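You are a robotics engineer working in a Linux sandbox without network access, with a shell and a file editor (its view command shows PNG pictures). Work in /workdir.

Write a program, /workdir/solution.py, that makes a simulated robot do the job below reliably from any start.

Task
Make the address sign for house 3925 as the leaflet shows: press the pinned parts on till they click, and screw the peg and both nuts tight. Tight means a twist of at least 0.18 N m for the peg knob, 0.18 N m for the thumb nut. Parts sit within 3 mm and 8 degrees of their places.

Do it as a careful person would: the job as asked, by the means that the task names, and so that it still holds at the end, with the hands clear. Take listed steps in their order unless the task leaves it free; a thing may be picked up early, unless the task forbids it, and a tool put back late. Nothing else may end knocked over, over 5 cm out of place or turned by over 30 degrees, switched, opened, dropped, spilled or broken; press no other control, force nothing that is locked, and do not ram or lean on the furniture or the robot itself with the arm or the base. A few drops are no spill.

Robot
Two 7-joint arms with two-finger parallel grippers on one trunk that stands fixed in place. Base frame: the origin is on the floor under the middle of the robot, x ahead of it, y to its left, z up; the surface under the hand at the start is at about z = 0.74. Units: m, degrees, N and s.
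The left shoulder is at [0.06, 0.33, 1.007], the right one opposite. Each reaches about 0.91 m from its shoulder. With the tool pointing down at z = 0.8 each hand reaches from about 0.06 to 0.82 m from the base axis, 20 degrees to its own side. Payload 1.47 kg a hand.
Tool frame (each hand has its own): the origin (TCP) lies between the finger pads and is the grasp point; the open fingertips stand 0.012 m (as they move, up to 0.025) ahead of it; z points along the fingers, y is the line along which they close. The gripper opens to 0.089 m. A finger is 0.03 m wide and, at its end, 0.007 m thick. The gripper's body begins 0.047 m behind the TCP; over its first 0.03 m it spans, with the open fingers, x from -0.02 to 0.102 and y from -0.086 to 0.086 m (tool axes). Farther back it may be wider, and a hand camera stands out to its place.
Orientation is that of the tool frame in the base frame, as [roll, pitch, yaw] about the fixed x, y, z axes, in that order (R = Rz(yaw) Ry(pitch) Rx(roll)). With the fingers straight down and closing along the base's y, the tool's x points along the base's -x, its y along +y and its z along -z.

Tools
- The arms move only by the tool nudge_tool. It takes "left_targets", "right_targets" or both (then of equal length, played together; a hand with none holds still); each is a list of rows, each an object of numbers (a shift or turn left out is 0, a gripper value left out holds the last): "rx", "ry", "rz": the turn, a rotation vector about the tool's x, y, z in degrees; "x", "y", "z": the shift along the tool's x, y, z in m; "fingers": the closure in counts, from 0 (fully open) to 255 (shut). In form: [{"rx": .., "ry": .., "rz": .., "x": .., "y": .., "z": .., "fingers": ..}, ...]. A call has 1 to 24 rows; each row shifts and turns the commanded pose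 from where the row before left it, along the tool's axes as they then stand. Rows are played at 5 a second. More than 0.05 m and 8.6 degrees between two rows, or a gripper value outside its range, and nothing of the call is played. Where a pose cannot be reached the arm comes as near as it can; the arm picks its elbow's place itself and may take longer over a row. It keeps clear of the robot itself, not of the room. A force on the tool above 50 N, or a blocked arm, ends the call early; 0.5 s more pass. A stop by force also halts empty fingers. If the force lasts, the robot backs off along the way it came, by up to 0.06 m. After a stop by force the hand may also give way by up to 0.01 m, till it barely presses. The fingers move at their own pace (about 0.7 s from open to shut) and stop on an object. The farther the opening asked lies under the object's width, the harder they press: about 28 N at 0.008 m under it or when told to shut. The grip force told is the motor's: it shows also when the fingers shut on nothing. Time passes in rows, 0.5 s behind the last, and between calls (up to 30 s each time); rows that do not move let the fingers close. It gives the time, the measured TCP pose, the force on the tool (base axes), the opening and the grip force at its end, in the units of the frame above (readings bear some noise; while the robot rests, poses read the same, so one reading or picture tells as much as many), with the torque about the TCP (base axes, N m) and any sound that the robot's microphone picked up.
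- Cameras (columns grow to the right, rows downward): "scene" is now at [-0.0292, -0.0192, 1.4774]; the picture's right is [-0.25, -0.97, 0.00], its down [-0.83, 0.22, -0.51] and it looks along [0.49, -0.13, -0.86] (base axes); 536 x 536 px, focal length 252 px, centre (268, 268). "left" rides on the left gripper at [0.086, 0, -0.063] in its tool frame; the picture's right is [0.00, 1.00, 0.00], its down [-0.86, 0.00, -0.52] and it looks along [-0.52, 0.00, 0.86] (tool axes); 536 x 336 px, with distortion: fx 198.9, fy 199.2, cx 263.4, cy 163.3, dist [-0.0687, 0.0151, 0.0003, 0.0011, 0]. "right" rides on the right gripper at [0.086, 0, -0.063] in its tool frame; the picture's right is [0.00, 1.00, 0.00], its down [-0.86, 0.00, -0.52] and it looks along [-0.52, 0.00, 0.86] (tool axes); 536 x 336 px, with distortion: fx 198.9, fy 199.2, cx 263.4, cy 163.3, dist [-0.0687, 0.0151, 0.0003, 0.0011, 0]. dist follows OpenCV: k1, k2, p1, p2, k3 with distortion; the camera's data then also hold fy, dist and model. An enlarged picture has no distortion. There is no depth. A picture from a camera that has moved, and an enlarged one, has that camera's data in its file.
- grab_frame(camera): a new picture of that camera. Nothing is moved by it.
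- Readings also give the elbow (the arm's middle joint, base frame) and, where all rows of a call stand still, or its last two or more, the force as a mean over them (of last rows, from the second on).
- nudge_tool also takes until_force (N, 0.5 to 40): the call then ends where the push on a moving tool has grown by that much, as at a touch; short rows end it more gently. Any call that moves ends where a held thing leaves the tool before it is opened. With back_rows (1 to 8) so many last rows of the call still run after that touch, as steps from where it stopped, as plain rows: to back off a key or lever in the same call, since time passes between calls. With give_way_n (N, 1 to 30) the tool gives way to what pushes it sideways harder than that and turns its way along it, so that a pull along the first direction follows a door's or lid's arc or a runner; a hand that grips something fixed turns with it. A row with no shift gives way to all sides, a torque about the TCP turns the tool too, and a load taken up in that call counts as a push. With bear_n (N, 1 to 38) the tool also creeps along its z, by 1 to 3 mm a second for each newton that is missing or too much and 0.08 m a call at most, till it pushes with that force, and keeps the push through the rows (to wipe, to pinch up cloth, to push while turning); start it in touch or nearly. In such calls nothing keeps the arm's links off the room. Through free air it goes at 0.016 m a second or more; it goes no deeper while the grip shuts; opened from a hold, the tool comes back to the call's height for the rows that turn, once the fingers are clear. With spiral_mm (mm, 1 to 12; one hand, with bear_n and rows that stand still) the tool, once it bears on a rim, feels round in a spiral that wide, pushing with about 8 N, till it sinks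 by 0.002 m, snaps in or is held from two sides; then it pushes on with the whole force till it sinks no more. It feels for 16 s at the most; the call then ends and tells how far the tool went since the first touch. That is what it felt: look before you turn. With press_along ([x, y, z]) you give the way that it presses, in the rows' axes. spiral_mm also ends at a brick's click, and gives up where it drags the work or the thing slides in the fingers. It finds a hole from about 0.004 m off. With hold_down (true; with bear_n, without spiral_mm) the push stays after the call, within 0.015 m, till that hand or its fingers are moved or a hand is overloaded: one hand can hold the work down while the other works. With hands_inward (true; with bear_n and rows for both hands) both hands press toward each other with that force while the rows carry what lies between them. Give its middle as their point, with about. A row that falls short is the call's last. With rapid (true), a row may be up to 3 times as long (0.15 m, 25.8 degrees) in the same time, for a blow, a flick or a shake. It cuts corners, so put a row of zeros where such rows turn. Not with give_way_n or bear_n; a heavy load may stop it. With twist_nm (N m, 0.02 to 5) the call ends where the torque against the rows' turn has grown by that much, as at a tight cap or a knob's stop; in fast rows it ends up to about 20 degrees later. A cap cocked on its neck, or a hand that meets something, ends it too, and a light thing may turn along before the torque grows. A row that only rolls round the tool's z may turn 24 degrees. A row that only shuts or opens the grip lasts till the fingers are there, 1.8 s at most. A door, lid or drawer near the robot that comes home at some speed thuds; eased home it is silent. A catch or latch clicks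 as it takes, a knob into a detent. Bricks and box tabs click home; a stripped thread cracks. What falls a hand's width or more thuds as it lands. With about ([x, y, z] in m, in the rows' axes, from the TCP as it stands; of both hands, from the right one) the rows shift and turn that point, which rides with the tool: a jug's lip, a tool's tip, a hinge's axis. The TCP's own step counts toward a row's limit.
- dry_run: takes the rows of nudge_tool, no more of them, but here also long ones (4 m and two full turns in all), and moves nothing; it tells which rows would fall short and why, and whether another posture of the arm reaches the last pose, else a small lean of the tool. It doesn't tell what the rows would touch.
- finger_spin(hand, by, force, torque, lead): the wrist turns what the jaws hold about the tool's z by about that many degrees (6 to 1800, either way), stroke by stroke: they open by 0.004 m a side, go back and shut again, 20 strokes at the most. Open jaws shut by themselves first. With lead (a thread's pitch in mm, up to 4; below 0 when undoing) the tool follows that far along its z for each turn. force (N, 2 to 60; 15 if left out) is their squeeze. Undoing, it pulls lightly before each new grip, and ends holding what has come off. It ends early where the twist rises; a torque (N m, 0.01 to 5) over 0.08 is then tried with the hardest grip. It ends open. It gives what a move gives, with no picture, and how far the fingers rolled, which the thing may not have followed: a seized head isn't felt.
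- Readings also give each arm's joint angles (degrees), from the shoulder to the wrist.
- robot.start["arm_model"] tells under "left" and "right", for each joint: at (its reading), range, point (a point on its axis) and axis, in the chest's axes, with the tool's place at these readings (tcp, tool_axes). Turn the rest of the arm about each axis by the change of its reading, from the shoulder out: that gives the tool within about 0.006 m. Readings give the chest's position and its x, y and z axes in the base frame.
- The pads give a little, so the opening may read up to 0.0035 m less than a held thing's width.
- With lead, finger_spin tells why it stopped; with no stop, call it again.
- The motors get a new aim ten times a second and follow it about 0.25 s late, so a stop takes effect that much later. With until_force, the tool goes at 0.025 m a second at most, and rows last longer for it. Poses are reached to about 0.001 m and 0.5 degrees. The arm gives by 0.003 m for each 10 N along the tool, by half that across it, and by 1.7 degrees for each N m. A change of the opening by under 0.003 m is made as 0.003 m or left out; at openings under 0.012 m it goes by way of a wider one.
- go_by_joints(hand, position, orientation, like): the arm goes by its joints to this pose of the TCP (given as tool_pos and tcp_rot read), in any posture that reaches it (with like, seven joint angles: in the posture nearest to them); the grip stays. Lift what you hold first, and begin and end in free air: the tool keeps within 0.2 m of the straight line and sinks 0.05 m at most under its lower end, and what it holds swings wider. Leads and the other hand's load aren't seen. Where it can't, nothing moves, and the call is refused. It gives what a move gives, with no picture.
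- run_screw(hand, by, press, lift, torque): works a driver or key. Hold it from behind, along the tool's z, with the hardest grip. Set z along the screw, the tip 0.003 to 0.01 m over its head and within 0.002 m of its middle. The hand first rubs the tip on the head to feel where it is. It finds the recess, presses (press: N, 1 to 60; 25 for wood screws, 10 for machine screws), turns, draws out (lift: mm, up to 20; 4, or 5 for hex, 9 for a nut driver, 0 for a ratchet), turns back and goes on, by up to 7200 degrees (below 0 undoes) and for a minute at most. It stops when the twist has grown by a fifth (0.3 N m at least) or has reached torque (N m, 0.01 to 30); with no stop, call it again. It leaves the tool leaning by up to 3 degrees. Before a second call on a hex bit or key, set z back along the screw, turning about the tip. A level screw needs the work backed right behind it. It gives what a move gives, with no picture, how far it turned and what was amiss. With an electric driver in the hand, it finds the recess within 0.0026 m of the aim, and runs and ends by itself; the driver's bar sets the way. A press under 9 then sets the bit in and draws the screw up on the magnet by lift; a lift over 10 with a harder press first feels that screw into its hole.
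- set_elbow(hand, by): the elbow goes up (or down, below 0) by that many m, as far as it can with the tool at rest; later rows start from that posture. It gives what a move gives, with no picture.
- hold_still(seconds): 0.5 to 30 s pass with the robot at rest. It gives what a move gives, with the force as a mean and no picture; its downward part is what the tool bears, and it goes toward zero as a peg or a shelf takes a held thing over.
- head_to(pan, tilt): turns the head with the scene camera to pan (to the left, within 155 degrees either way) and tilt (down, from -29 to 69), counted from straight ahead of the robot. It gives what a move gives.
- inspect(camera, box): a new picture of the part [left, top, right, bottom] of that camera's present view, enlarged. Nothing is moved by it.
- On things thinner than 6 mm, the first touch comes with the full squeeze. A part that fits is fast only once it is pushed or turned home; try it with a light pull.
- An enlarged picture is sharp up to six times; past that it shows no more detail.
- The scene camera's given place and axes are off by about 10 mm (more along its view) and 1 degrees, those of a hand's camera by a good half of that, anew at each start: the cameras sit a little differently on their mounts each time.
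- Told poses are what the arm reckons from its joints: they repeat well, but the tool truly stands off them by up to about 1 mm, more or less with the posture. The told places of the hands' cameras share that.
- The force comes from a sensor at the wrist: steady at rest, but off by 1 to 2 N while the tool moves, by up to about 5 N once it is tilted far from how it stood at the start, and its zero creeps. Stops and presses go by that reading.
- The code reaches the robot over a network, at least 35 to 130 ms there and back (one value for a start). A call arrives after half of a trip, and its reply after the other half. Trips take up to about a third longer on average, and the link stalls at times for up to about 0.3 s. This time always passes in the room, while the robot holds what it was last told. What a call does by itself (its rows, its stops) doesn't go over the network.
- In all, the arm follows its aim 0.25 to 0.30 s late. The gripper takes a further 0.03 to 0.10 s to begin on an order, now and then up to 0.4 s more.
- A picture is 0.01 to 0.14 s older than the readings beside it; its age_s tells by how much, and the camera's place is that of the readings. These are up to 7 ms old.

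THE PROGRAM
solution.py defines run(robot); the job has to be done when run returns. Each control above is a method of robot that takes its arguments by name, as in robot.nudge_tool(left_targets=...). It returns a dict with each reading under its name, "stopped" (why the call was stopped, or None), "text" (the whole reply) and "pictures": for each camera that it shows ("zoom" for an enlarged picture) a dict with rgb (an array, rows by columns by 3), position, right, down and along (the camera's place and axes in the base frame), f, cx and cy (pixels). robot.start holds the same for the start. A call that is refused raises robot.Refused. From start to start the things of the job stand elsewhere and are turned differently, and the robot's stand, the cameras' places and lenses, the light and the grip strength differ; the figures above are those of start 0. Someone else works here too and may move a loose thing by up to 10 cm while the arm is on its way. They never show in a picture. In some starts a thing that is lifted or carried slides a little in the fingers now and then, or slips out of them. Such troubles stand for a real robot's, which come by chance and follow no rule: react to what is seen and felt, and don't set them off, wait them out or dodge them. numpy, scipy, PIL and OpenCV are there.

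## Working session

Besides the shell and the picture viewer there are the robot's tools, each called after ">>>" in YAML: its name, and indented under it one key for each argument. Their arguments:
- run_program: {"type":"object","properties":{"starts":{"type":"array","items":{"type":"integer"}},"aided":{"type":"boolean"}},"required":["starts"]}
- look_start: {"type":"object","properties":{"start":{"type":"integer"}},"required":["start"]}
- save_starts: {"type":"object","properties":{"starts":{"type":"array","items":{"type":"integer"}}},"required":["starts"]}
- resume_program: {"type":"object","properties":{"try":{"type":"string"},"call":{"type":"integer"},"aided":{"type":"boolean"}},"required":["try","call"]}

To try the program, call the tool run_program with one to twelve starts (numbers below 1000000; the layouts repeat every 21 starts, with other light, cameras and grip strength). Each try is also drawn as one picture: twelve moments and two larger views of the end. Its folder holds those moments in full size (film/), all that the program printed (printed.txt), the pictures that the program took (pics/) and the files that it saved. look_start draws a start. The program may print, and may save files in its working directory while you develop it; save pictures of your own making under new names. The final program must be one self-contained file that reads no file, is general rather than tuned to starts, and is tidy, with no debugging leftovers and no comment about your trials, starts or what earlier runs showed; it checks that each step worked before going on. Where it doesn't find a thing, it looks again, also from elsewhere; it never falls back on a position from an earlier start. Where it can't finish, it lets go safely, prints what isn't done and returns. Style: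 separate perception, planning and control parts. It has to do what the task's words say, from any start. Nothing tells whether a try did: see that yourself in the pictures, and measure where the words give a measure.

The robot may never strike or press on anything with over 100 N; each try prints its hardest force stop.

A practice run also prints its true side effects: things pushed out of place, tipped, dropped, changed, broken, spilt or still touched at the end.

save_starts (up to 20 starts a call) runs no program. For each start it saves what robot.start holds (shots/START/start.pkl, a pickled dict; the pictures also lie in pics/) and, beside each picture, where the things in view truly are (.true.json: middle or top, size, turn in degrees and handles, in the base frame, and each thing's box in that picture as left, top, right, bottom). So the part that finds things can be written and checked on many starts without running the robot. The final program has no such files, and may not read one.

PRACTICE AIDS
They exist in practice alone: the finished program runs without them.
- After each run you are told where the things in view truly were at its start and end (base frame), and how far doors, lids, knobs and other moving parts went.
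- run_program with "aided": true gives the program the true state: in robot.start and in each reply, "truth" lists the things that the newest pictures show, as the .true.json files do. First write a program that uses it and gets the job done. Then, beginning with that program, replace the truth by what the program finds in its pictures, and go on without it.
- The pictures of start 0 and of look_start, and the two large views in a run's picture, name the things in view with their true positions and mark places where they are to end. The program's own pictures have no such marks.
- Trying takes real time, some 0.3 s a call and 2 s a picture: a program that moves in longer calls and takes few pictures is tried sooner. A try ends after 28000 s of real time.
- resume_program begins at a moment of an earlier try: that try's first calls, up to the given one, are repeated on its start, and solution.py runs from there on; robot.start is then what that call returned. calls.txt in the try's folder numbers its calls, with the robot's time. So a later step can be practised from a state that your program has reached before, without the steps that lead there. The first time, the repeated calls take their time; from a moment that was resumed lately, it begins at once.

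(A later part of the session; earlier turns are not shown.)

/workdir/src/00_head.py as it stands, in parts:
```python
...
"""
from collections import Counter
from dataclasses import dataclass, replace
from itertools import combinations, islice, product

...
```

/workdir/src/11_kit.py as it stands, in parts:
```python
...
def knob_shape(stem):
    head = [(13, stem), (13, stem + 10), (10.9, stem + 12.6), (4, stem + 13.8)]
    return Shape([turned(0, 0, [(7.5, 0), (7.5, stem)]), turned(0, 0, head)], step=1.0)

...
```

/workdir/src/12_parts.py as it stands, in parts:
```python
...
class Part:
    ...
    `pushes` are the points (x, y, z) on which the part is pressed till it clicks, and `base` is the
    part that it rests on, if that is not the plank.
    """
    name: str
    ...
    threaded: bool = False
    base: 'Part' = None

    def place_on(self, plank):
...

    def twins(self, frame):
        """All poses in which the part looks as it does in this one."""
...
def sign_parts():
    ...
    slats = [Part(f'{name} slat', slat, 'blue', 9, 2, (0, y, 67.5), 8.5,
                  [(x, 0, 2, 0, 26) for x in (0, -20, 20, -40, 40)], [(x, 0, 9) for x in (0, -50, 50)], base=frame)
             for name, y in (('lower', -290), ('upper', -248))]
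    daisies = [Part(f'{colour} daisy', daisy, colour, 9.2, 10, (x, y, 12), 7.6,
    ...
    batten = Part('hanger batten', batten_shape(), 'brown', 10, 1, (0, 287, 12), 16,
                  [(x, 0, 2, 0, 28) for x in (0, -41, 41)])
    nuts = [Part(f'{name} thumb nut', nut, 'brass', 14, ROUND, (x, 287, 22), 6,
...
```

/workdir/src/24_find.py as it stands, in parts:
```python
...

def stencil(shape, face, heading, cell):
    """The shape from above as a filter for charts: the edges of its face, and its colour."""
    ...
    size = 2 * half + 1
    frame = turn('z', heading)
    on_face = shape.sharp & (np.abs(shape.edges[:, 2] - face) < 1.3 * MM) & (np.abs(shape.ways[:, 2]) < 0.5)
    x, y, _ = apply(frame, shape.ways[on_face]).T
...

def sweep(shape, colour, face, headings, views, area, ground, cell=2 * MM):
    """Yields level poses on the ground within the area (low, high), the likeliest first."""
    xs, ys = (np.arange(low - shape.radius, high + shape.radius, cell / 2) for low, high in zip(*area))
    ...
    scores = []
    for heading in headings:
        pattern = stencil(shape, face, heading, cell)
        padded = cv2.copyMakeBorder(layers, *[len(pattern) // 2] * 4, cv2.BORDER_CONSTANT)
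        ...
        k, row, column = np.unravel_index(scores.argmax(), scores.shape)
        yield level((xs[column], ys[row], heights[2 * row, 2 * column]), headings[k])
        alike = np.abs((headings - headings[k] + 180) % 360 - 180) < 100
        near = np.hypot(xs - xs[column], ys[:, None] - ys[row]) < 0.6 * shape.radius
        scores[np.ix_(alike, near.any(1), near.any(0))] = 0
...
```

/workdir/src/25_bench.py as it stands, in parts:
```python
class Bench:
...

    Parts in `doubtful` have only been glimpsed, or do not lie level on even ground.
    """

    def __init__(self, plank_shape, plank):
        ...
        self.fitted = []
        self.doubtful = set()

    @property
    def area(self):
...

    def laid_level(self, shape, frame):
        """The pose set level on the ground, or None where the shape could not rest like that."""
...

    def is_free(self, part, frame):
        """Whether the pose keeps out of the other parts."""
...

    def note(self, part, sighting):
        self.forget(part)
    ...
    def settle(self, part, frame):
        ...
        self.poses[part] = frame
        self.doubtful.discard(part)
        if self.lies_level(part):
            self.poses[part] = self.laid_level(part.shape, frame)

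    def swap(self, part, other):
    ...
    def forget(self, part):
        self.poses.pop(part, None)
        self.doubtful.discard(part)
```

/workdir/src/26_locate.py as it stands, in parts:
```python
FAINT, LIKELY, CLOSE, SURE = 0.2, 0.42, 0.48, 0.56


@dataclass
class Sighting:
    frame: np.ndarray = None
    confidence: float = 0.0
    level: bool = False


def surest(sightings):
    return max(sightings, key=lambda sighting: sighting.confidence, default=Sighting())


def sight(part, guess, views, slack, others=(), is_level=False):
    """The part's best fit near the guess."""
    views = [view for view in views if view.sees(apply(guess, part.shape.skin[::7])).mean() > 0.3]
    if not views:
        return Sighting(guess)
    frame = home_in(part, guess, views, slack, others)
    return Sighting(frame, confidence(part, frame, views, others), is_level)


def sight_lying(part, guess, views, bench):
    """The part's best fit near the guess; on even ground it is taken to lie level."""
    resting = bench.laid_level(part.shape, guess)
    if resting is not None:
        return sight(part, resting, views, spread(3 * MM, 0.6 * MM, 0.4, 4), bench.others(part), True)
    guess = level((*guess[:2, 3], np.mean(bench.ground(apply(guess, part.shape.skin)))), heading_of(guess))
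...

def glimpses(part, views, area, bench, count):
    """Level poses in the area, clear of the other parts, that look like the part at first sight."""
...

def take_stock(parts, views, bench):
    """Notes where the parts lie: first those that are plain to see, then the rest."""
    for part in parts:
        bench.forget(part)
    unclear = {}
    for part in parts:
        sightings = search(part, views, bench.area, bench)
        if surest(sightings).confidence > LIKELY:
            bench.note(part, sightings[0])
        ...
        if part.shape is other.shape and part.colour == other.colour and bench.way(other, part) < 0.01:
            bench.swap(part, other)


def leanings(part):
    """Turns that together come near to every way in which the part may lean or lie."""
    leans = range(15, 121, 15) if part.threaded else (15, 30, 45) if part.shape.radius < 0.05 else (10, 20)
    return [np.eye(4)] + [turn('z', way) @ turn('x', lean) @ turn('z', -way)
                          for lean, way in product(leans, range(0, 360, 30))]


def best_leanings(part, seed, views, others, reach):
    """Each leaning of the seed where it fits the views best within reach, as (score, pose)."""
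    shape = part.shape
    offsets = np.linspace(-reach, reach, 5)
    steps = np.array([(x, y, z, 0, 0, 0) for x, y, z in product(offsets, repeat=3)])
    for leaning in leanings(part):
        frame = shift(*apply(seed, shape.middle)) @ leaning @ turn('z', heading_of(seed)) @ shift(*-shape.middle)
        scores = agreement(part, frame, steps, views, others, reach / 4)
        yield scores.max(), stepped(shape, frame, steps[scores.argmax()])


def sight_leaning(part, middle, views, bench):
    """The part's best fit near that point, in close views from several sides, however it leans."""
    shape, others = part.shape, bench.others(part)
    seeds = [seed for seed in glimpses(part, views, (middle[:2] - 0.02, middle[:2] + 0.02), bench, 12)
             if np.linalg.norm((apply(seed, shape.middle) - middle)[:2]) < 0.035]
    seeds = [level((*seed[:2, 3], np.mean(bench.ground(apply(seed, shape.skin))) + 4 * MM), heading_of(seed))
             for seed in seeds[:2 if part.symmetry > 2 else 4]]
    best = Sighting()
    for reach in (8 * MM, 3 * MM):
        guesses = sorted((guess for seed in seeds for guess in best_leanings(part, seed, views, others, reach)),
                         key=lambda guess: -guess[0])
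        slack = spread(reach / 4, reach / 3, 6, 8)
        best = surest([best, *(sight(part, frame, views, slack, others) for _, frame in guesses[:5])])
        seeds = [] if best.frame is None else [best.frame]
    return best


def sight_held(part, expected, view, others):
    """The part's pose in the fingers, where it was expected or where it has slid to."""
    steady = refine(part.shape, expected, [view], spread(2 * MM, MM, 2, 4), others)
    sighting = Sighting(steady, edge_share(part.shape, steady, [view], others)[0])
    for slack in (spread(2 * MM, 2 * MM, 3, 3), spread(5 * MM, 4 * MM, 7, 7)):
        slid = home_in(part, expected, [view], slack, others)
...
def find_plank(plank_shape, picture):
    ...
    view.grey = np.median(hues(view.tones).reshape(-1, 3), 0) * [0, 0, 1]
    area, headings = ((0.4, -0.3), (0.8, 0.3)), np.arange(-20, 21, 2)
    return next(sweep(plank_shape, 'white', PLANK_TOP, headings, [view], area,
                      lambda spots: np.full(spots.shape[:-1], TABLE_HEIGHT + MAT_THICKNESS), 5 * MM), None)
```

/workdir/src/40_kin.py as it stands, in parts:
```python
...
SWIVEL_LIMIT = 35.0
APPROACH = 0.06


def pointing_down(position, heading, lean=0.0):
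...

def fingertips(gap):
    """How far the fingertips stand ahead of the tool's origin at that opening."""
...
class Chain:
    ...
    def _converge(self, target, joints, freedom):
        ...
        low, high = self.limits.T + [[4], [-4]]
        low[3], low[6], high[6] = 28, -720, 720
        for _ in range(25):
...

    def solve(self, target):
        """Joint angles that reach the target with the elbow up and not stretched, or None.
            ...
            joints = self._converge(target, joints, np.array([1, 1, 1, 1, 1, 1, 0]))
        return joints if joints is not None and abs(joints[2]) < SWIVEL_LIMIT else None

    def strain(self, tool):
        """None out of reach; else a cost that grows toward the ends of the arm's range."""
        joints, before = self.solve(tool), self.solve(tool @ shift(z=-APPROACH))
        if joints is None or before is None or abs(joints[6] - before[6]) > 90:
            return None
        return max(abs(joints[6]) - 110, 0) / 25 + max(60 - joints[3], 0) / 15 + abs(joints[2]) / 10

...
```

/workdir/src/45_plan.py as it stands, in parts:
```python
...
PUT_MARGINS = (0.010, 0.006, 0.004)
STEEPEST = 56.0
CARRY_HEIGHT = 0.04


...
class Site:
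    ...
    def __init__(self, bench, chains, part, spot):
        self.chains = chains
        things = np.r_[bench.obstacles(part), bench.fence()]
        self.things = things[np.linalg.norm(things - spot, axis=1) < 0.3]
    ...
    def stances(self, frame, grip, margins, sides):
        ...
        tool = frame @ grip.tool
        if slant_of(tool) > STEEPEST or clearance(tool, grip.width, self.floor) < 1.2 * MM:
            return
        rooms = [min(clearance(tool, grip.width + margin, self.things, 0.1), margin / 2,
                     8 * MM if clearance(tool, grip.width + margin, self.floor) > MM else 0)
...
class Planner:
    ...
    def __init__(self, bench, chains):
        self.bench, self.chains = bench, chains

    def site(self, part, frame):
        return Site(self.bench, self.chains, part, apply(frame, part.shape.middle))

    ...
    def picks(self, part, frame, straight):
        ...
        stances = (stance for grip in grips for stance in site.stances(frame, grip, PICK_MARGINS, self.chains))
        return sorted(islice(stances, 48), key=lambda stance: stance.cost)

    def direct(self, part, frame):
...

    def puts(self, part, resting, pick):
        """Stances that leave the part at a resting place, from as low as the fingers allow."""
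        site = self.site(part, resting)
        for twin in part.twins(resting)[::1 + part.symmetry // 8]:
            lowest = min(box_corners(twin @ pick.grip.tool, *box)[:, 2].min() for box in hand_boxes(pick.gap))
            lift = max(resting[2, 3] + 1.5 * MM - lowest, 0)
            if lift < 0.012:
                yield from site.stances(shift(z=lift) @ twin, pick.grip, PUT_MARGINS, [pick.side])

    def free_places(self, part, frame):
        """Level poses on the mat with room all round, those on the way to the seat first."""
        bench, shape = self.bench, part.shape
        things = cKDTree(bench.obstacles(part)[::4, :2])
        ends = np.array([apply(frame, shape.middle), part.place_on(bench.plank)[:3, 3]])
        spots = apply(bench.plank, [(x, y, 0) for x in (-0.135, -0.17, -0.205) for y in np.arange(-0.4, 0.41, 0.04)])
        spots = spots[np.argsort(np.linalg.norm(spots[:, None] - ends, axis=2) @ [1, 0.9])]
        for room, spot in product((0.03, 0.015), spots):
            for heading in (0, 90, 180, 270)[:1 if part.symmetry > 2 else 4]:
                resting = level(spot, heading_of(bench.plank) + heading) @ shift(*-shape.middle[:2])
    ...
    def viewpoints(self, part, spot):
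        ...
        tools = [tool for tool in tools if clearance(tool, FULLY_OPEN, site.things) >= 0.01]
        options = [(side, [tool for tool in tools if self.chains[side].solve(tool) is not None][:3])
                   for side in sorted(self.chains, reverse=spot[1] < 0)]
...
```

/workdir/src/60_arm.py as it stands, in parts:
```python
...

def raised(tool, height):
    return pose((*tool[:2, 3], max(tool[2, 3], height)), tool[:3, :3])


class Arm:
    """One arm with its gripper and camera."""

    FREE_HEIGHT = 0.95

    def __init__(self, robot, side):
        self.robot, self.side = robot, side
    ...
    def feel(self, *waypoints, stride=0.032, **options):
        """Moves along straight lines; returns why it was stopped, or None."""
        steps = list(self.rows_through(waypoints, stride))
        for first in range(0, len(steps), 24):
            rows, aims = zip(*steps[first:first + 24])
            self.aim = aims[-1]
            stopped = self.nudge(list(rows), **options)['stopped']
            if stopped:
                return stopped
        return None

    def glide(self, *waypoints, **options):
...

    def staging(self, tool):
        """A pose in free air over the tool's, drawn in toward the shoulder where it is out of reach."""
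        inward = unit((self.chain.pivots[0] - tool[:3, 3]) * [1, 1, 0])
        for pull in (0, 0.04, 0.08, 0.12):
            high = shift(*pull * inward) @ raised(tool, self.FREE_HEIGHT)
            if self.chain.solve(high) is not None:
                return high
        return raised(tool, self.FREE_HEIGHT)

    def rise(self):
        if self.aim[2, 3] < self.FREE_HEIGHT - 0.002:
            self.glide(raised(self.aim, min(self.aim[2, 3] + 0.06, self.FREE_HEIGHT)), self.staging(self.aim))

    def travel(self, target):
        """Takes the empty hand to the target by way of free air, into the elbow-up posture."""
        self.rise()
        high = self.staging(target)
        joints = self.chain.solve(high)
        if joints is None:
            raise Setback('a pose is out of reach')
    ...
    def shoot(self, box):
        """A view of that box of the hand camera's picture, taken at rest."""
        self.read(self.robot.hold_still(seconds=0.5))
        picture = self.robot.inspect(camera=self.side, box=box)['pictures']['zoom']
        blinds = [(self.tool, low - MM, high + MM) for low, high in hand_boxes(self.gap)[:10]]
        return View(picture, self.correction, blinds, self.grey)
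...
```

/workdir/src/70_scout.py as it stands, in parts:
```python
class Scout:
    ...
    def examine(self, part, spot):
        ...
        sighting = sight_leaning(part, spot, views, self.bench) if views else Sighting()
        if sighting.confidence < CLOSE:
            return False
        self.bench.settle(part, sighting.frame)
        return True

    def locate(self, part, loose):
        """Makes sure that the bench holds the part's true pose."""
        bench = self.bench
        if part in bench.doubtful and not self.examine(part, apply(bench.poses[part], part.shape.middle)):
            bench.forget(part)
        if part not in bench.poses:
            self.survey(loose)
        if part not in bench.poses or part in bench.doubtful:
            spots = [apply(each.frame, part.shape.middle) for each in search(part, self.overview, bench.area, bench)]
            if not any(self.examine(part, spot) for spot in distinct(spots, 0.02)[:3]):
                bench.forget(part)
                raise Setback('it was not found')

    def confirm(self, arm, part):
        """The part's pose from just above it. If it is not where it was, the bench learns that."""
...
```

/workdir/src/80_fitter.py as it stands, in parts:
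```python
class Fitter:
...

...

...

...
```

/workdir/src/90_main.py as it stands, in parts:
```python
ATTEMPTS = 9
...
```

View /workdir/dev/m.png

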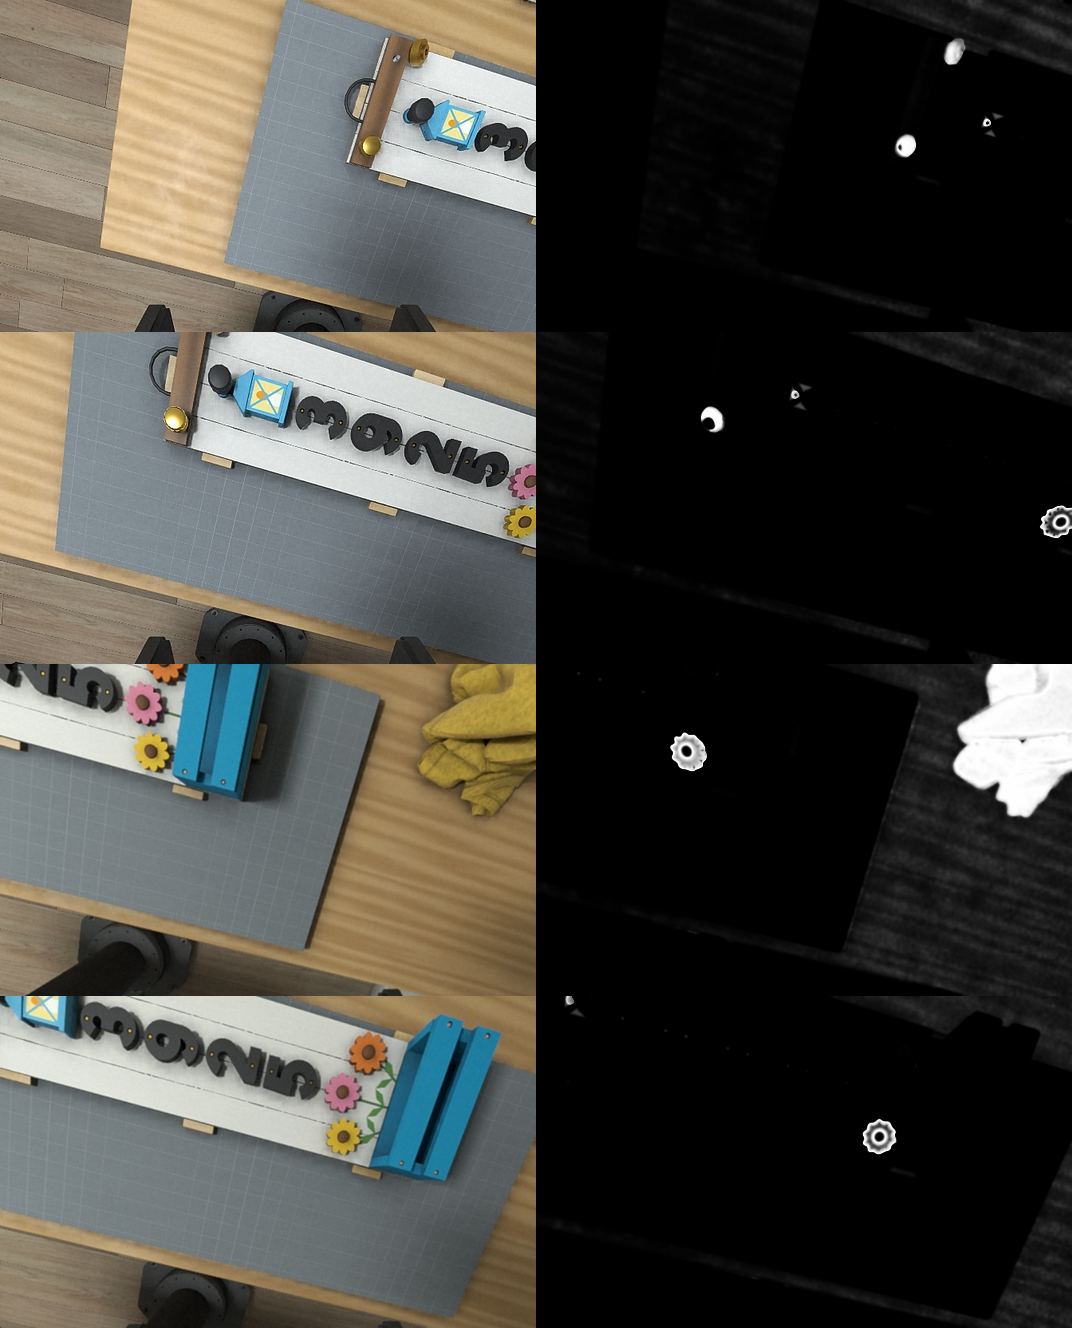

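```bash
cd /workdir; cat > dev/t23.py <<'E'
from rv import *
import common
st=pickle.load(open('/workdir/shots/15/start.pkl','rb')); ch={s:Chain(st,s) for s in ('left','right')}
print(ch['right'].limits)
B=run_bench('014_start15',parts,0); p=parts[0]; B.poses[p]=level((.5552,-.4749,.7552),163)
m=Planner(B,ch).next_move(p); print(fmt(m.pick.tool@inverse(DOWN)),fmt(m.put.tool@inverse(DOWN)))
common.SWIVEL_LIMIT=90
for dz in (0,.06,.1,.14): print(ch['right'].solve(shift(z=dz)@m.pick.tool).round(), ch['right'].solve(shift(z=dz)@m.put.tool).round())
print(ch['right'].solve(pointing_down((.712,-.607,.906),180)),ch['right'].solve(pointing_down((.698,-.637,.907),0)))
for h in (0,90,180): print(ch['right'].solve(pointing_down((.706,-.617,.87),h)))
E
cd dev; OMP_NUM_THREADS=1 python t23.py; cd ..; grep -n "out of reach" runs/014_start13/trace.txt | head -2 | cut -c1-400; grep -h "picked" runs/014_start*/trace.txt | awk -F'[][]' '{print $4}' | sort -n -k4 | head -4
```

```text
[[-175.  175.]
 [-116.  118.]
 [-175.  175.]
 [  -3.  181.]
 [-175.  175.]
 [ -95.  178.]
 [-175.  175.]]
(0.5837 -0.4501 0.8102) h-17.0 t0.0 (0.5065 -0.3264 0.8218) h-179.8 t0.0
[ -35.   26.   23.  112.  -14.   45. -166.] [  0.   9.  -0. 133.   0.  38.   0.]
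[ -42.   22.   32.  109.  -14.   53. -166.] [  0.   2.  -0. 130.   0.  48.   0.]
[ -48.   20.   39.  106.  -14.   59. -166.] [  0.  -1.  -0. 126.   0.  55.   0.]
[ -53.   18.   45.  102.  -14.   65. -166.] [  0.  -4.  -0. 122.   0.  62.   0.]
None [-25.7141  63.8794  -0.0007  28.2429   0.0037  87.8306 154.3075]
[-23.9715  59.72    -0.0006  41.8335   0.0037  78.4325 156.0496]
[-23.9732  59.7157  -0.0004  41.8413   0.0035  78.429   66.048 ]
[-23.9739  59.727   -0.0002  41.8211   0.0034  78.4379 -23.9526]
248:[1406]       right (710.3 -607.1 905.8) h179.9 t179.9 gap 88.8 [-0.8  0.3 -0.5] right hand out of reach, approached as far as the arm can: row 2 (row 2: the arm is stretched; short by 0.021 m and 0.0 degrees)
249:[1413]       right (712.4 -607.5 906.4) h143.2 t179.8 gap 88.8 [-0.8  0.  -0.1] right hand out of reach, approached as far as the arm can: row 2 (row 2: the arm is stretched; short by 0.02 m and 0.0 degrees)
 46.  65.   2.  47.  -2.  68. -42.
 44.  54.   2.  67.  -2.  60. -44.
-10.  52.  -0.  71.  19.  70.  51.
42. 52.  1. 71. -1. 58. -7.
```

```bash
cd /workdir; cp -r src dev/src_014; python - <<'E'
import re
def sub(f,a,b,n=1):
    p=f'/workdir/src/{f}.py'; s=open(p).read(); assert s.count(a)>=1,(f,a); assert n!=1 or s.count(a)==1,(f,a,s.count(a)); open(p,'w').write(s.replace(a,b))

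# ---- kit
sub('11_kit',"return Shape([turned(0, 0, [(7.5, 0), (7.5, stem)]), turned(0, 0, head)], step=1.0)",
 "return Shape([turned(0, 0, [(7.5, 0), (7.5, stem)]), turned(0, 0, head), bore(0, 0, 3.2, 8)], step=1.0)")
sub('12_parts',"""    part that it rests on, if that is not the plank.
""","""    part that it rests on, if that is not the plank. A `reversible` part is alike on both faces.
""")
sub('12_parts',"""    base: 'Part' = None
""","""    reversible: bool = False
    base: 'Part' = None
""")
sub('12_parts',"""(-40, 40)], [(x, 0, 9) for x in (0, -50, 50)], base=frame)""" if 0 else """[(x, 0, 9) for x in (0, -50, 50)], base=frame)""","""[(x, 0, 9) for x in (0, -50, 50)],
                  reversible=True, base=frame)""")
sub('12_parts',"[(x, 0, 2, 0, 28) for x in (0, -41, 41)])","[(x, 0, 2, 0, 28) for x in (0, -41, 41)], reversible=True)")
sub('12_parts',"""    def twins(self, frame):""","""    def faces(self):
        \"\"\"The part lying face up and, where that makes a difference, face down.\"\"\"
        return [np.eye(4), shift(z=self.face * MM) @ turn('y', 180)][:1 if self.reversible else 2]

    def twins(self, frame):""")

# ---- sweep over postures
sub('24_find',"def stencil(shape, face, heading, cell):","def stencil(shape, face, frame, cell):")
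sub('24_find',"    frame = turn('z', heading)\n","")
sub('24_find','''def sweep(shape, colour, face, headings, views, area, ground, cell=2 * MM):
    """Yields level poses on the ground within the area (low, high), the likeliest first."""''',
'''def sweep(shape, colour, face, postures, views, area, ground, cell=2 * MM):
    """Yields the postures set on the ground within the area (low, high), the likeliest first."""''')
sub('24_find',"""    for heading in headings:
        pattern = stencil(shape, face, heading, cell)""","""    for posture in postures:
        pattern = stencil(shape, face, posture, cell)""")
sub('24_find',"""        yield level((xs[column], ys[row], heights[2 * row, 2 * column]), headings[k])
        alike = np.abs((headings - headings[k] + 180) % 360 - 180) < 100
""","""        yield shift(xs[column], ys[row], heights[2 * row, 2 * column]) @ postures[k]
        alike = np.array([apart(posture, postures[k])[1] < 100 for posture in postures])
""")

# ---- locate
sub('26_locate',"FAINT, LIKELY, CLOSE, SURE = 0.2, 0.42, 0.48, 0.56","FAINT, LIKELY, CLOSE, SURE, PLAIN = 0.2, 0.42, 0.48, 0.56, 0.65")
s=open('/workdir/src/26_locate.py').read()
a=s.index('def glimpses'); b=s.index('def take_stock')
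s=s[:a]+'''def glimpses(part, faces, views, area, bench):
    """Level poses in the area, on those faces, that look like the part at first sight."""
    postures = [turn('z', heading) @ face for face in faces for heading in np.arange(0, 360 / part.symmetry, 6)]
    guesses = sweep(part.shape, part.colour, part.face * MM, postures, views, area, bench.ground)
    return [guess for guess in islice(guesses, 20) if not bench.is_other(part, guess)]


def search(part, views, area, bench):
    """The part's fits within the area, face up and clear of the other parts, the surest first."""
    guesses = [guess for guess in glimpses(part, part.faces()[:1], views, area, bench) if bench.is_free(part, guess)]
    sightings = []
    for guess in guesses[:6]:
        sighting = sight_lying(part, guess, views, bench)
        if bench.is_free(part, sighting.frame):
            sightings.append(sighting)
        if len(sightings) > 1 and surest(sightings).confidence > SURE:
            break
    return sorted(sightings, key=lambda sighting: -sighting.confidence)


def leads(part, views, bench):
    """Spots worth a close look for a missing part: like it, near where it was, and not tried yet."""
    guesses = glimpses(part, part.faces(), views, bench.area, bench)
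    spots = distinct([apply(guess, part.shape.middle) for guess in guesses], 0.025)
    last = bench.last_seen.get(part)
    ranks = [rank + (0 if last is None else min(np.linalg.norm(spot - last) / 0.08, 3))
             + 3 * sum(np.linalg.norm((spot - tried)[:2]) < 0.03 for tried in bench.searched[part])
             for rank, spot in enumerate(spots)]
    return [spots[k] for k in np.argsort(ranks)]


'''+s[b:]
s=s.replace('''    """Notes where the parts lie: first those that are plain to see, then the rest."""
    for part in parts:
''','''    """Notes where the parts lie: first those that are plain to see, then the rest.

    A part that has left its known place may have fallen, and is doubtful whatever it looks like.
    """
    before, doubted = dict(bench.poses), set(bench.doubtful)
    for part in parts:
''')
s=s.replace('''            bench.swap(part, other)
''','''            bench.swap(part, other)
    for part in parts:
        if before and part in bench.poses and not any(
                other.shape is part.shape and other not in doubted and apart(frame, bench.poses[part])[0] < 5 * MM
                for other, frame in before.items()):
            bench.doubtful.add(part)
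''')
a=s.index('def leanings'); b=s.index('def sight_held')
s=s[:a]+'''def leanings(part):
    """Turns that together come near to every way in which the part may lean from one of its faces."""
    leans = range(15, 91, 15) if part.threaded else (15, 30, 45) if part.shape.radius < 0.05 else (10, 20)
    return [np.eye(4)] + [turn('z', way) @ turn('x', lean) @ turn('z', -way)
                          for lean, way in product(leans, range(0, 360, 30))]


def best_leanings(part, seed, views, others, reach):
    """Each leaning of the seed where it fits the views best within reach, as (score, pose)."""
    shape = part.shape
    offsets = np.linspace(-reach, reach, 5)
    steps = np.array([(x, y, z, 0, 0, 0) for x, y, z in product(offsets, repeat=3)])
    for leaning in leanings(part):
        frame = pose(apply(seed, shape.middle), (leaning @ seed)[:3, :3]) @ shift(*-shape.middle)
        scores = agreement(part, frame, steps, views, others, reach / 4)
        yield scores.max(), stepped(shape, frame, steps[scores.argmax()])


def sight_on_face(part, face, middle, views, bench):
    """The part's best fit near that point, leaning in any way from that face."""
    shape, others = part.shape, bench.others(part)
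    seeds = [seed for seed in glimpses(part, [face], views, (middle[:2] - 0.02, middle[:2] + 0.02), bench)
             if np.linalg.norm((apply(seed, shape.middle) - middle)[:2]) < 0.035][:2 if part.symmetry > 2 else 4]
    best = Sighting()
    for reach in (8 * MM, 3 * MM):
        skins = [apply(seed, shape.skin[::9]) for seed in seeds]
        if best.frame is None:
            seeds = [shift(z=np.mean(bench.surface(part, skin)) + 4 * MM - skin[:, 2].min()) @ seed
                     for seed, skin in zip(seeds, skins)]
        guesses = sorted((guess for seed in seeds for guess in best_leanings(part, seed, views, others, reach)),
                         key=lambda guess: -guess[0])
        fits = [sight(part, frame, views, spread(reach / 4, reach / 3, 6, 8), others) for _, frame in guesses[:5]]
        best = surest([best, *(fit for fit in fits if bench.is_free(part, fit.frame))])
        seeds = [] if best.frame is None else [best.frame]
    return best


def sight_leaning(part, middle, views, bench):
    """The part's best fit near that point, in close views from several sides, however it lies."""
    return surest(sight_on_face(part, face, middle, views, bench) for face in part.faces())


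'''+s[b:]
s=s.replace("area, headings = ((0.4, -0.3), (0.8, 0.3)), np.arange(-20, 21, 2)","area, postures = ((0.4, -0.3), (0.8, 0.3)), [turn('z', heading) for heading in range(-20, 21, 2)]").replace("PLANK_TOP, headings, [view]","PLANK_TOP, postures, [view]")
open('/workdir/src/26_locate.py','w').write(s)

# ---- bench
sub('25_bench','''    Parts in `doubtful` have only been glimpsed, or do not lie level on even ground.
''','''    Parts in `doubtful` have only been glimpsed, or do not lie level on even ground; those in
    `examined` have been seen closely. `searched` holds where a missing part was sought in vain.
''')
sub('25_bench',"""        self.doubtful = set()

    @property""","""        self.doubtful, self.examined = set(), set()
        self.last_seen, self.searched = {}, defaultdict(list)

    @property""")
sub('25_bench',"""    def laid_level(self""","""    def surface(self, part, points):
        \"\"\"The height of the ground, or of the other parts on it, under each point.\"\"\"
        heights = self.plank[2, 3] + np.arange(0, 0.08, 2 * MM)
        columns = points[:, None] * [1, 1, 0] + heights[:, None] * UP
        tops = [np.max(heights * (shape.matter(apply(inverse(frame), columns)) > 0), 1)
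                for shape, frame in self.others(part)]
        return np.max([self.ground(points), *tops], 0)

    def laid_level(self""")
s=open('/workdir/src/25_bench.py').read()
a=s.index('    def is_free'); b=s.index('    def note')
s=s[:a]+'''    def overlap(self, part, frame, other):
        """The share of the part in that pose that would lie inside the other part."""
        points = apply(frame, part.shape.skin[::5] - 2 * MM * part.shape.skin_normals[::5])
        return np.mean(other.shape.matter(apply(inverse(self.poses[other]), points)) > 0)

    def is_free(self, part, frame):
        """Whether the pose keeps out of the other parts."""
        return all(self.overlap(part, frame, other) < 0.1 for other in self.poses if other is not part)

    def is_other(self, part, frame):
        """Whether what seems to be the part in that pose is another one of its colour."""
        for other, known in self.poses.items():
            if other is not part and other.colour == part.colour:
                if self.overlap(part, shift(z=known[2, 3] - part.corners(frame)[:, 2].min()) @ frame, other) > 0.4:
                    return True
        return False

'''+s[b:]
s=s.replace("""        self.doubtful.discard(part)
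        if self.lies_level""","""        self.doubtful.discard(part)
        self.examined.add(part)
        self.searched[part].clear()
        if self.lies_level""")
s=s.replace("""        self.poses.pop(part, None)
        self.doubtful.discard(part)
""","""        if part in self.poses and part not in self.doubtful:
            self.last_seen[part] = apply(self.poses[part], part.shape.middle)
        self.poses.pop(part, None)
        self.doubtful.discard(part)
        self.examined.discard(part)
""")
open('/workdir/src/25_bench.py','w').write(s)
sub('00_head','from collections import Counter','from collections import Counter, defaultdict')
sub('00_head','from itertools import','from functools import cache\nfrom itertools import')
E
cat > dev/t24.py <<'E'
from rv import *
V=run_views('014_start13'); B=run_bench('014_start13',parts,14); p=by['far thumb nut']
for k in (78,85,92,124): print([ (s*1000).round() for s in leads(p,V[k:k+4],B)[:4]])
t=time.time(); items=[]
for f in p.faces():
    s=sight_on_face(p,f,np.array([.738,.19,.776]),V[128:131],B); print(fmt(s.frame),s.confidence,time.time()-t)
for f in p.faces():
    s2=sight_on_face(p,f,np.array([.706,-.617,.75]),V[82:85],B); print('cloth',s2.confidence,time.time()-t)
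tile([draw(v,[(p.shape,s.frame)],sc=1,others=B.others(p)) for v in V[128:131]],2)
pickle.dump(s.frame,open('/workdir/dev/nut13.pkl','wb'))
E
cd dev; OMP_NUM_THREADS=1 python t24.py
```

```text
[array([738., 190., 772.]), array([ 744., -686.,  749.]), array([ 808., -610.,  749.]), array([ 620., -260.,  772.])]
[array([738., 190., 772.]), array([ 742., -682.,  749.]), array([ 620., -262.,  772.]), array([ 706., -610.,  745.])]
[array([738., 190., 772.]), array([ 620., -262.,  772.]), array([ 740., -676.,  749.]), array([ 708., -604.,  749.])]
[array([738., 190., 772.]), array([ 620., -262.,  772.]), array([ 742., -682.,  749.]), array([ 706., -610.,  745.])]
(0.7377 0.1963 0.7740) h-7.5 t44.5 0.5538890161795202 6.674540996551514
(0.7378 0.1837 0.7866) h172.1 t135.0 0.6991140602038995 12.891761779785156
cloth 0.2447978676019919 19.46103835105896
cloth 0.24555253372475708 26.27228617668152
```

View /workdir/dev/m.png

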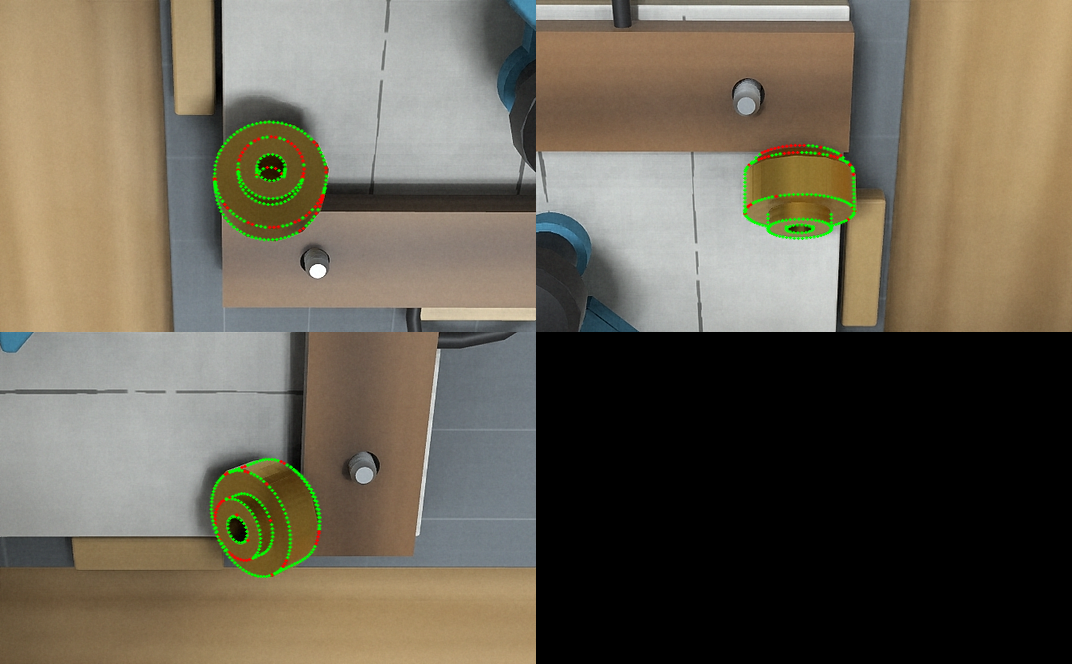

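```bash
cd /workdir; cat > dev/ed.py <<'E'
def sub(f,a,b):
    p=f'/workdir/src/{f}.py'; s=open(p).read(); assert s.count(a)==1,(f,a,s.count(a)); open(p,'w').write(s.replace(a,b))
def between(f,a,b,new):
    p=f'/workdir/src/{f}.py'; s=open(p).read(); i=s.index(a); j=s.index(b,i+1) if b else len(s); open(p,'w').write(s[:i]+new+s[j:])
E
cd dev; python - <<'E'
from ed import *
sub('26_locate',"""    best = Sighting()
    for reach in (8 * MM, 3 * MM):
        skins = [apply(seed, shape.skin[::9]) for seed in seeds]
        if best.frame is None:
            seeds = [shift(z=np.mean(bench.surface(part, skin)) + 4 * MM - skin[:, 2].min()) @ seed
                     for seed, skin in zip(seeds, skins)]
""","""    skins = [apply(seed, shape.skin[::9]) for seed in seeds]
    seeds = [shift(z=np.mean(bench.surface(part, skin)) + 4 * MM - skin[:, 2].min()) @ seed
             for seed, skin in zip(seeds, skins)]
    best = Sighting()
    for reach in (8 * MM, 3 * MM):
""")
# ---- kinematics
sub('40_kin',"low[3], low[6], high[6] = 28,","low[3], low[6], high[6] = 33,")
sub('40_kin',"def solve(self, target):","def solve(self, target, swivel=SWIVEL_LIMIT):")
sub('40_kin',"abs(joints[2]) < SWIVEL_LIMIT else None","abs(joints[2]) < swivel else None")
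sub('40_kin',"    def strain(self, tool):",'''    def staging(self, tool):
        """A pose in free air over the tool's and its joint angles, drawn in where it is out of reach."""
        inward = unit((self.pivots[0] - tool[:3, 3]) * [1, 1, 0])
        for pull in (0, 0.04, 0.08, 0.12):
            high = shift(*pull * inward) @ raised(tool, FREE_HEIGHT)
            joints = self.solve(high, 2 * SWIVEL_LIMIT)
            if joints is not None:
                return high, joints
        return raised(tool, FREE_HEIGHT), None

    def strain(self, tool):''')
sub('40_kin',"""        joints, before = self.solve(tool), self.solve(tool @ shift(z=-APPROACH))
        if joints is None or before is None or abs(joints[6] - before[6]) > 90:
            return None
""","""        joints = self.solve(tool)
        if joints is None:
            return None
        before = tool @ shift(z=-APPROACH)
        if any(each is None or abs(each[6] - joints[6]) > 90 for each in (self.solve(before), self.staging(before)[1])):
            return None
""")
sub('40_kin',"APPROACH = 0.06\n","APPROACH = 0.06\nFREE_HEIGHT = 0.95\n")
sub('40_kin',"def fingertips(gap):",'''def raised(tool, height):
    return pose((*tool[:2, 3], max(tool[2, 3], height)), tool[:3, :3])


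def fingertips(gap):''')
# ---- arm
between('60_arm','def raised','class Arm','')
sub('60_arm',"    FREE_HEIGHT = 0.95\n\n","")
between('60_arm','    def staging','    def travel','''    def rise(self):
        if self.aim[2, 3] < FREE_HEIGHT - 0.002:
            self.glide(raised(self.aim, min(self.aim[2, 3] + 0.06, FREE_HEIGHT)), self.chain.staging(self.aim)[0])

''')
sub('60_arm',"""        high = self.staging(target)
        joints = self.chain.solve(high)
""","""        high, joints = self.chain.staging(target)
""")
sub('60_arm',"""        steps = list(self.rows_through(waypoints, stride))
""","""        steps, shut = list(self.rows_through(waypoints, stride)), self.gap < 2 * MM
""")
sub('60_arm',"""            if stopped:
                return stopped
        return None
""","""            if stopped and shut and 'left the tool' in stopped:
                return self.feel(waypoints[-1], stride=stride, **options)
            if stopped:
                return stopped
        return None
""")
sub('60_arm','''        """Moves along straight lines; returns why it was stopped, or None."""''','''        """Moves along straight lines; returns why it was stopped, or None.

        Shut fingers hold nothing, so they go on when told that a thing has left them.
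        """''')
sub('60_arm',"""        self.read(self.robot.hold_still(seconds=0.5))
""","""        self.read(self.robot.hold_still(seconds=0.5))
        self.aim = self.tool
""")
# ---- planner
between('45_plan','@dataclass\nclass Grip','@dataclass\nclass Stance','''@dataclass
class Grip:
    """The tool's pose in the part's frame. Only a straight grip will do for fitting the part."""
    tool: np.ndarray
    width: float
    cost: float
    straight: bool


@cache
def grips_for(part):
    """Grips from all round each pinch. Those from behind serve to turn the part over."""
    grips = []
    pitches = [0, 180, *(sign * pitch for pitch in (20, 35, 52, 90, 128, 145, 160) for sign in (-1, 1))]
    for (x, y, z, heading, width), flip, pitch in product(part.pinches, (0, 180), pitches):
        height = z + 5 if abs(pitch) <= 90 else part.face - 7
        pivot = level(np.array([x, y, height]) * MM, heading + flip) @ turn('y', pitch) @ DOWN
        for slide, rise in product((0, -7, 7, -11, 11) if pitch % 180 else (0, -7, 7), (0, 2, 4)):
            tool = pivot @ shift(slide * MM, 0, (5 - rise) * MM - fingertips(width * MM))
            cost = abs(x) / 20 + width / 30 + abs(pitch) / 25 + max(abs(pitch) - 52, 0) / 3 + abs(slide) / 3 + rise
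            grips.append(Grip(tool, width * MM, cost, pitch == 0 and not (slide and part.threaded)))
    return grips


''')
sub('45_plan',"STEEPEST = 56.0\n","STEEPEST = 56.0\nSTEEPEST_PUT = 54.0\n")
sub('45_plan',"""@dataclass
class Grip:""","""def hand_corners(tool, gap):
    return np.concatenate([box_corners(tool, *box) for box in hand_boxes(gap)])


@dataclass
class Grip:""")
sub('45_plan',"        self.chains = chains\n        things =","        self.bench, self.chains, self.part = bench, chains, part\n        things =")
sub('45_plan',"""        if slant_of(tool) > STEEPEST or clearance(tool, grip.width, self.floor) < 1.2 * MM:
            return
""","""        if slant_of(tool) > STEEPEST:
            return
        corners = hand_corners(tool, grip.width)
        if np.any(corners[:, 2] < self.bench.ground(corners)) or clearance(tool, grip.width, self.floor) < 1.2 * MM:
            return
        if not grip.straight and clearance(grip.tool, grip.width + 0.008, self.part.shape.skin, 0.1) == 0:
            return
""")
sub('45_plan',"""        self.bench, self.chains = bench, chains

    def site""","""        self.bench, self.chains = bench, chains
        self.failures = []

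    def site""")
sub('45_plan',"""        return sorted(islice(stances, 48), key=lambda stance: stance.cost)
""","""        stances = [replace(stance, cost=stance.cost + self.distrust(part, stance)) for stance in islice(stances, 48)]
        return sorted(stances, key=lambda stance: stance.cost)

    def distrust(self, part, stance):
        \"\"\"The extra cost of a pick like those of moves that have failed more than once.\"\"\"
        count = sum(move.part is part and move.pick.side == stance.side and apart(move.pick.tool, stance.tool)[1] < 25
                    for move in self.failures)
        return 3 * max(count - 1, 0)
""")
between('45_plan','    def puts(','    def free_places','''    def puts(self, part, resting, pick):
        """Stances that leave the part at a resting place, from as low as the fingers allow.

        Where the hand cannot lean far enough, the part is left on its edge to tip over by itself.
        """
        site, shape = self.site(part, resting), part.shape
        for twin in part.twins(resting)[::1 + part.symmetry // 8]:
            tool = twin @ pick.grip.tool
            tipping = max(slant_of(tool) - STEEPEST_PUT, 0)
            axis = unit(np.cross(UP, tool[:3, 2] + 0.001 * tool[:3, 0]))
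            frame = stepped(shape, twin, np.r_[0, 0, 0, np.radians(tipping) * axis])
            frame = shift(z=resting[2, 3] - apply(frame, shape.skin)[:, 2].min()) @ frame
            lift = max(resting[2, 3] + 1.5 * MM - hand_corners(frame @ pick.grip.tool, pick.gap)[:, 2].min(), 0)
            if lift < 0.012:
                for put in site.stances(shift(z=lift) @ frame, pick.grip, PUT_MARGINS, [pick.side]):
                    yield replace(put, cost=put.cost + lift / (3 * MM))

''')
sub('45_plan',"if self.chains[side].solve(tool) is not None][:3])","if self.chains[side].strain(tool @ shift(z=APPROACH)) is not None][:3])")
# ---- scout
between('70_scout','    def locate','    def confirm','''    def locate(self, part, loose):
        """Makes sure that the bench holds the part's true pose."""
        bench = self.bench
        if part in bench.doubtful and not self.examine(part, apply(bench.poses[part], part.shape.middle)):
            bench.forget(part)
        if part not in bench.poses:
            self.survey(loose)
        if part not in bench.poses or part in bench.doubtful:
            bench.forget(part)
            if not any(self.examine(part, spot) for spot in leads(part, self.overview, bench)[:3]):
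                raise Setback('it was not found')

''')
sub('70_scout',"""        if sighting.confidence < CLOSE:
            return False
""","""        if sighting.confidence < CLOSE:
            self.bench.searched[part].append(spot)
            return False
""")
sub('70_scout',"""        frame = nearest(part.twins(sighting.frame), known)
""","""        if sighting.confidence < PLAIN and part not in bench.examined:
            bench.poses[part] = sighting.frame
            bench.doubtful.add(part)
            raise Setback('it needs a closer look')
        frame = nearest(part.twins(sighting.frame), known)
""")
# ---- fitter
sub('80_fitter',"""            self.held = None
            self.bench.forget(self.move.part)
            raise Setback('it is not in the fingers')
""","""            self.bench.forget(self.move.part)
            self.bench.last_seen[self.move.part] = self.arm.tool[:3, 3]
            self.held = None
            raise Setback('it is not in the fingers')
""")
sub('80_fitter',"""        arm.set_gap(gap)
        tips =""","""        arm.set_gap(gap)
        arm.aim = arm.tool
        tips =""")
sub('80_fitter',"""            if slant_of(hover) > (6 if part.threaded else 25):
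                raise Setback('it has tipped in the fingers')
""","""            off_axis = np.linalg.norm(apply(self.held, part.shape.middle)[:2])
            if slant_of(hover) > 25 or (part.threaded and (slant_of(hover) > 3.5 or off_axis > 2.5 * MM)):
                raise Setback('it has shifted in the fingers')
""")
sub('90_main',"ATTEMPTS = 9","ATTEMPTS = 14")
sub('90_main',"""        try:
            scout.locate(part, loose)""","""        move = None
        try:
            scout.locate(part, loose)""")
sub('90_main',"""            print(f'{part.name}: {setback}')
            fitter.free_hand()""","""            print(f'{part.name}: {setback}')
            scout.planner.failures += [move] if move else []
            fitter.free_hand()""")
E
cat t17.py t18.py
```

```text
from t14 import *
import os
for s in map(int,sys.argv[1:]):
    st=pickle.load(open(f'/workdir/shots/{s}/start.pkl','rb')); ch={k:Chain(st,k) for k in('left','right')}
    if os.path.exists(f'stock{s}.pkl'):
        T,ps=pickle.load(open(f'stock{s}.pkl','rb')); B=Bench(P,T); B.poses={p:ps[p.name] for p in parts}
        for p in parts:
            L=B.laid_level(p.shape,B.poses[p])
            if L is not None and tilt_of(B.poses[p])<5: B.poses[p]=L
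    else:
        th={}
        for f in glob.glob(f'/workdir/shots/{s}/pics/*.true.json'):
            T=json.load(open(f)); T=T if isinstance(T,list) else T['things']
            for t in T: th[(t['name'],tuple(t['centre']))]=t
        b=[t for t in th.values() if t['name'] in('project board','address plank')][0]; c=np.array(b['centre'][:2])+np.array([.085,.005])*(b['name']=='project board')
        B=Bench(P,level((*c,.755),0)); B.poses=truth_poses(th.values(),parts)
    pl=Planner(B,ch); out=[]; t00=time.time()
    for p in parts:
        if p not in B.poses: out.append('?'); continue
        for k in range(4):
            t0=time.time(); m=pl.next_move(p); dt=time.time()-t0
            if m is None: print('  ',s,p.name,'NO MOVE',fmt(B.poses[p]),'%.0fs'%dt); break
            q=m.part; j=ch[m.pick.side].solve(m.pick.tool); tw=ch[m.pick.side].twist(j,m.pick.tool,m.put.tool)
            R=pl.route(q,inverse(m.pick.grip.tool),m.pick.grip.width,m.pick.tool,m.put.tool,tw); js=[ch[m.pick.side].solve(r) for r in R[::2]]
            ok=all(j is not None for j in js) and np.abs(np.diff([j[6] for j in js])).max(initial=0)<60
            if not m.final or m.cost>7 or not ok or dt>8: print('  ',s,p.name,'->',q.name,'final' if m.final else 'aside',m.pick.side,'cost %.1f grip %.1f slant %.0f/%.0f gaps %.0f %.0f'%(m.cost,m.pick.grip.cost,slant_of(m.pick.tool),slant_of(m.put.tool),(m.pick.gap-m.pick.grip.width)*1000,(m.put.gap-m.pick.grip.width)*1000),fmt(m.pick.part_pose),fmt(m.put.part_pose),'route ok' if ok else 'ROUTE BAD','%.0fs'%dt)
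            B.poses[q]=m.put.part_pose if m.final else B.laid_level(q.shape,m.put.part_pose)
            if m.final: B.fitted.append(q); out.append(m.pick.side[0]+'%.0f'%m.cost); break
    print(s,' '.join(out),'%.0fs'%(time.time()-t00),flush=True)
from t14 import *
import os, collections
def bench_for(s):
    st=pickle.load(open(f'/workdir/shots/{s}/start.pkl','rb')); ch={k:Chain(st,k) for k in('left','right')}
    if os.path.exists(f'stock{s}.pkl'):
        T,ps=pickle.load(open(f'stock{s}.pkl','rb')); B=Bench(P,T); B.poses={p:ps[p.name] for p in parts}
        for p in parts:
            L=B.laid_level(p.shape,B.poses[p])
            if L is not None and tilt_of(B.poses[p])<5: B.poses[p]=L
    else:
        th={}
        for f in glob.glob(f'/workdir/shots/{s}/pics/*.true.json'):
            T=json.load(open(f)); T=T if isinstance(T,list) else T['things']
            for t in T: th[(t['name'],tuple(t['centre']))]=t
        b=[t for t in th.values() if t['name'] in('project board','address plank')][0]; c=np.array(b['centre'][:2])+np.array([.085,.005])*(b['name']=='project board')
        B=Bench(P,level((*c,.755),0)); B.poses=truth_poses(th.values(),parts)
    return B,ch
if __name__=='__main__':
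  for s,name in [(2,'yellow daisy'),(2,'far thumb nut'),(5,'yellow daisy'),(18,'yellow daisy'),(13,'digit five'),(15,'planter frame'),(16,'planter frame')]:
    B,ch=bench_for(s); p=[q for q in parts if q.name==name][0]
    for q in parts[:parts.index(p)]: B.poses[q]=q.place_on(B.plank); B.fitted.append(q)
    pl=Planner(B,ch); F=B.poses[p]; site=pl.site(p,F); c=collections.Counter()
    for g in grips_for(p):
        t=F@g.tool
        if slant_of(t)>STEEPEST: c['slant']+=1
        elif clearance(t,g.width,site.floor)<1.2*MM: c['floor']+=1
        elif clearance(t,g.width+.004,site.things,.1)<.8*MM: c['things']+=1
        elif all(ch[k].strain(t) is None for k in ch): c['reach']+=1
        else: c['ok',g.straight]+=1
    pk=pl.picks(p,F,False); fp=list(islice(pl.free_places(p,F),40))
    print(s,name,fmt(inverse(B.plank)@F),dict(c),len(pk),len(fp),[(k.side,round(k.cost,1),round(k.grip.cost,1),round(slant_of(k.tool))) for k in pk[:4]])
    if pk: print('    puts',[len(list(pl.puts(p,r,pk[0]))) for r in fp[:8]],[pl.direct(p,r) is not None for r in fp[:4]])
```

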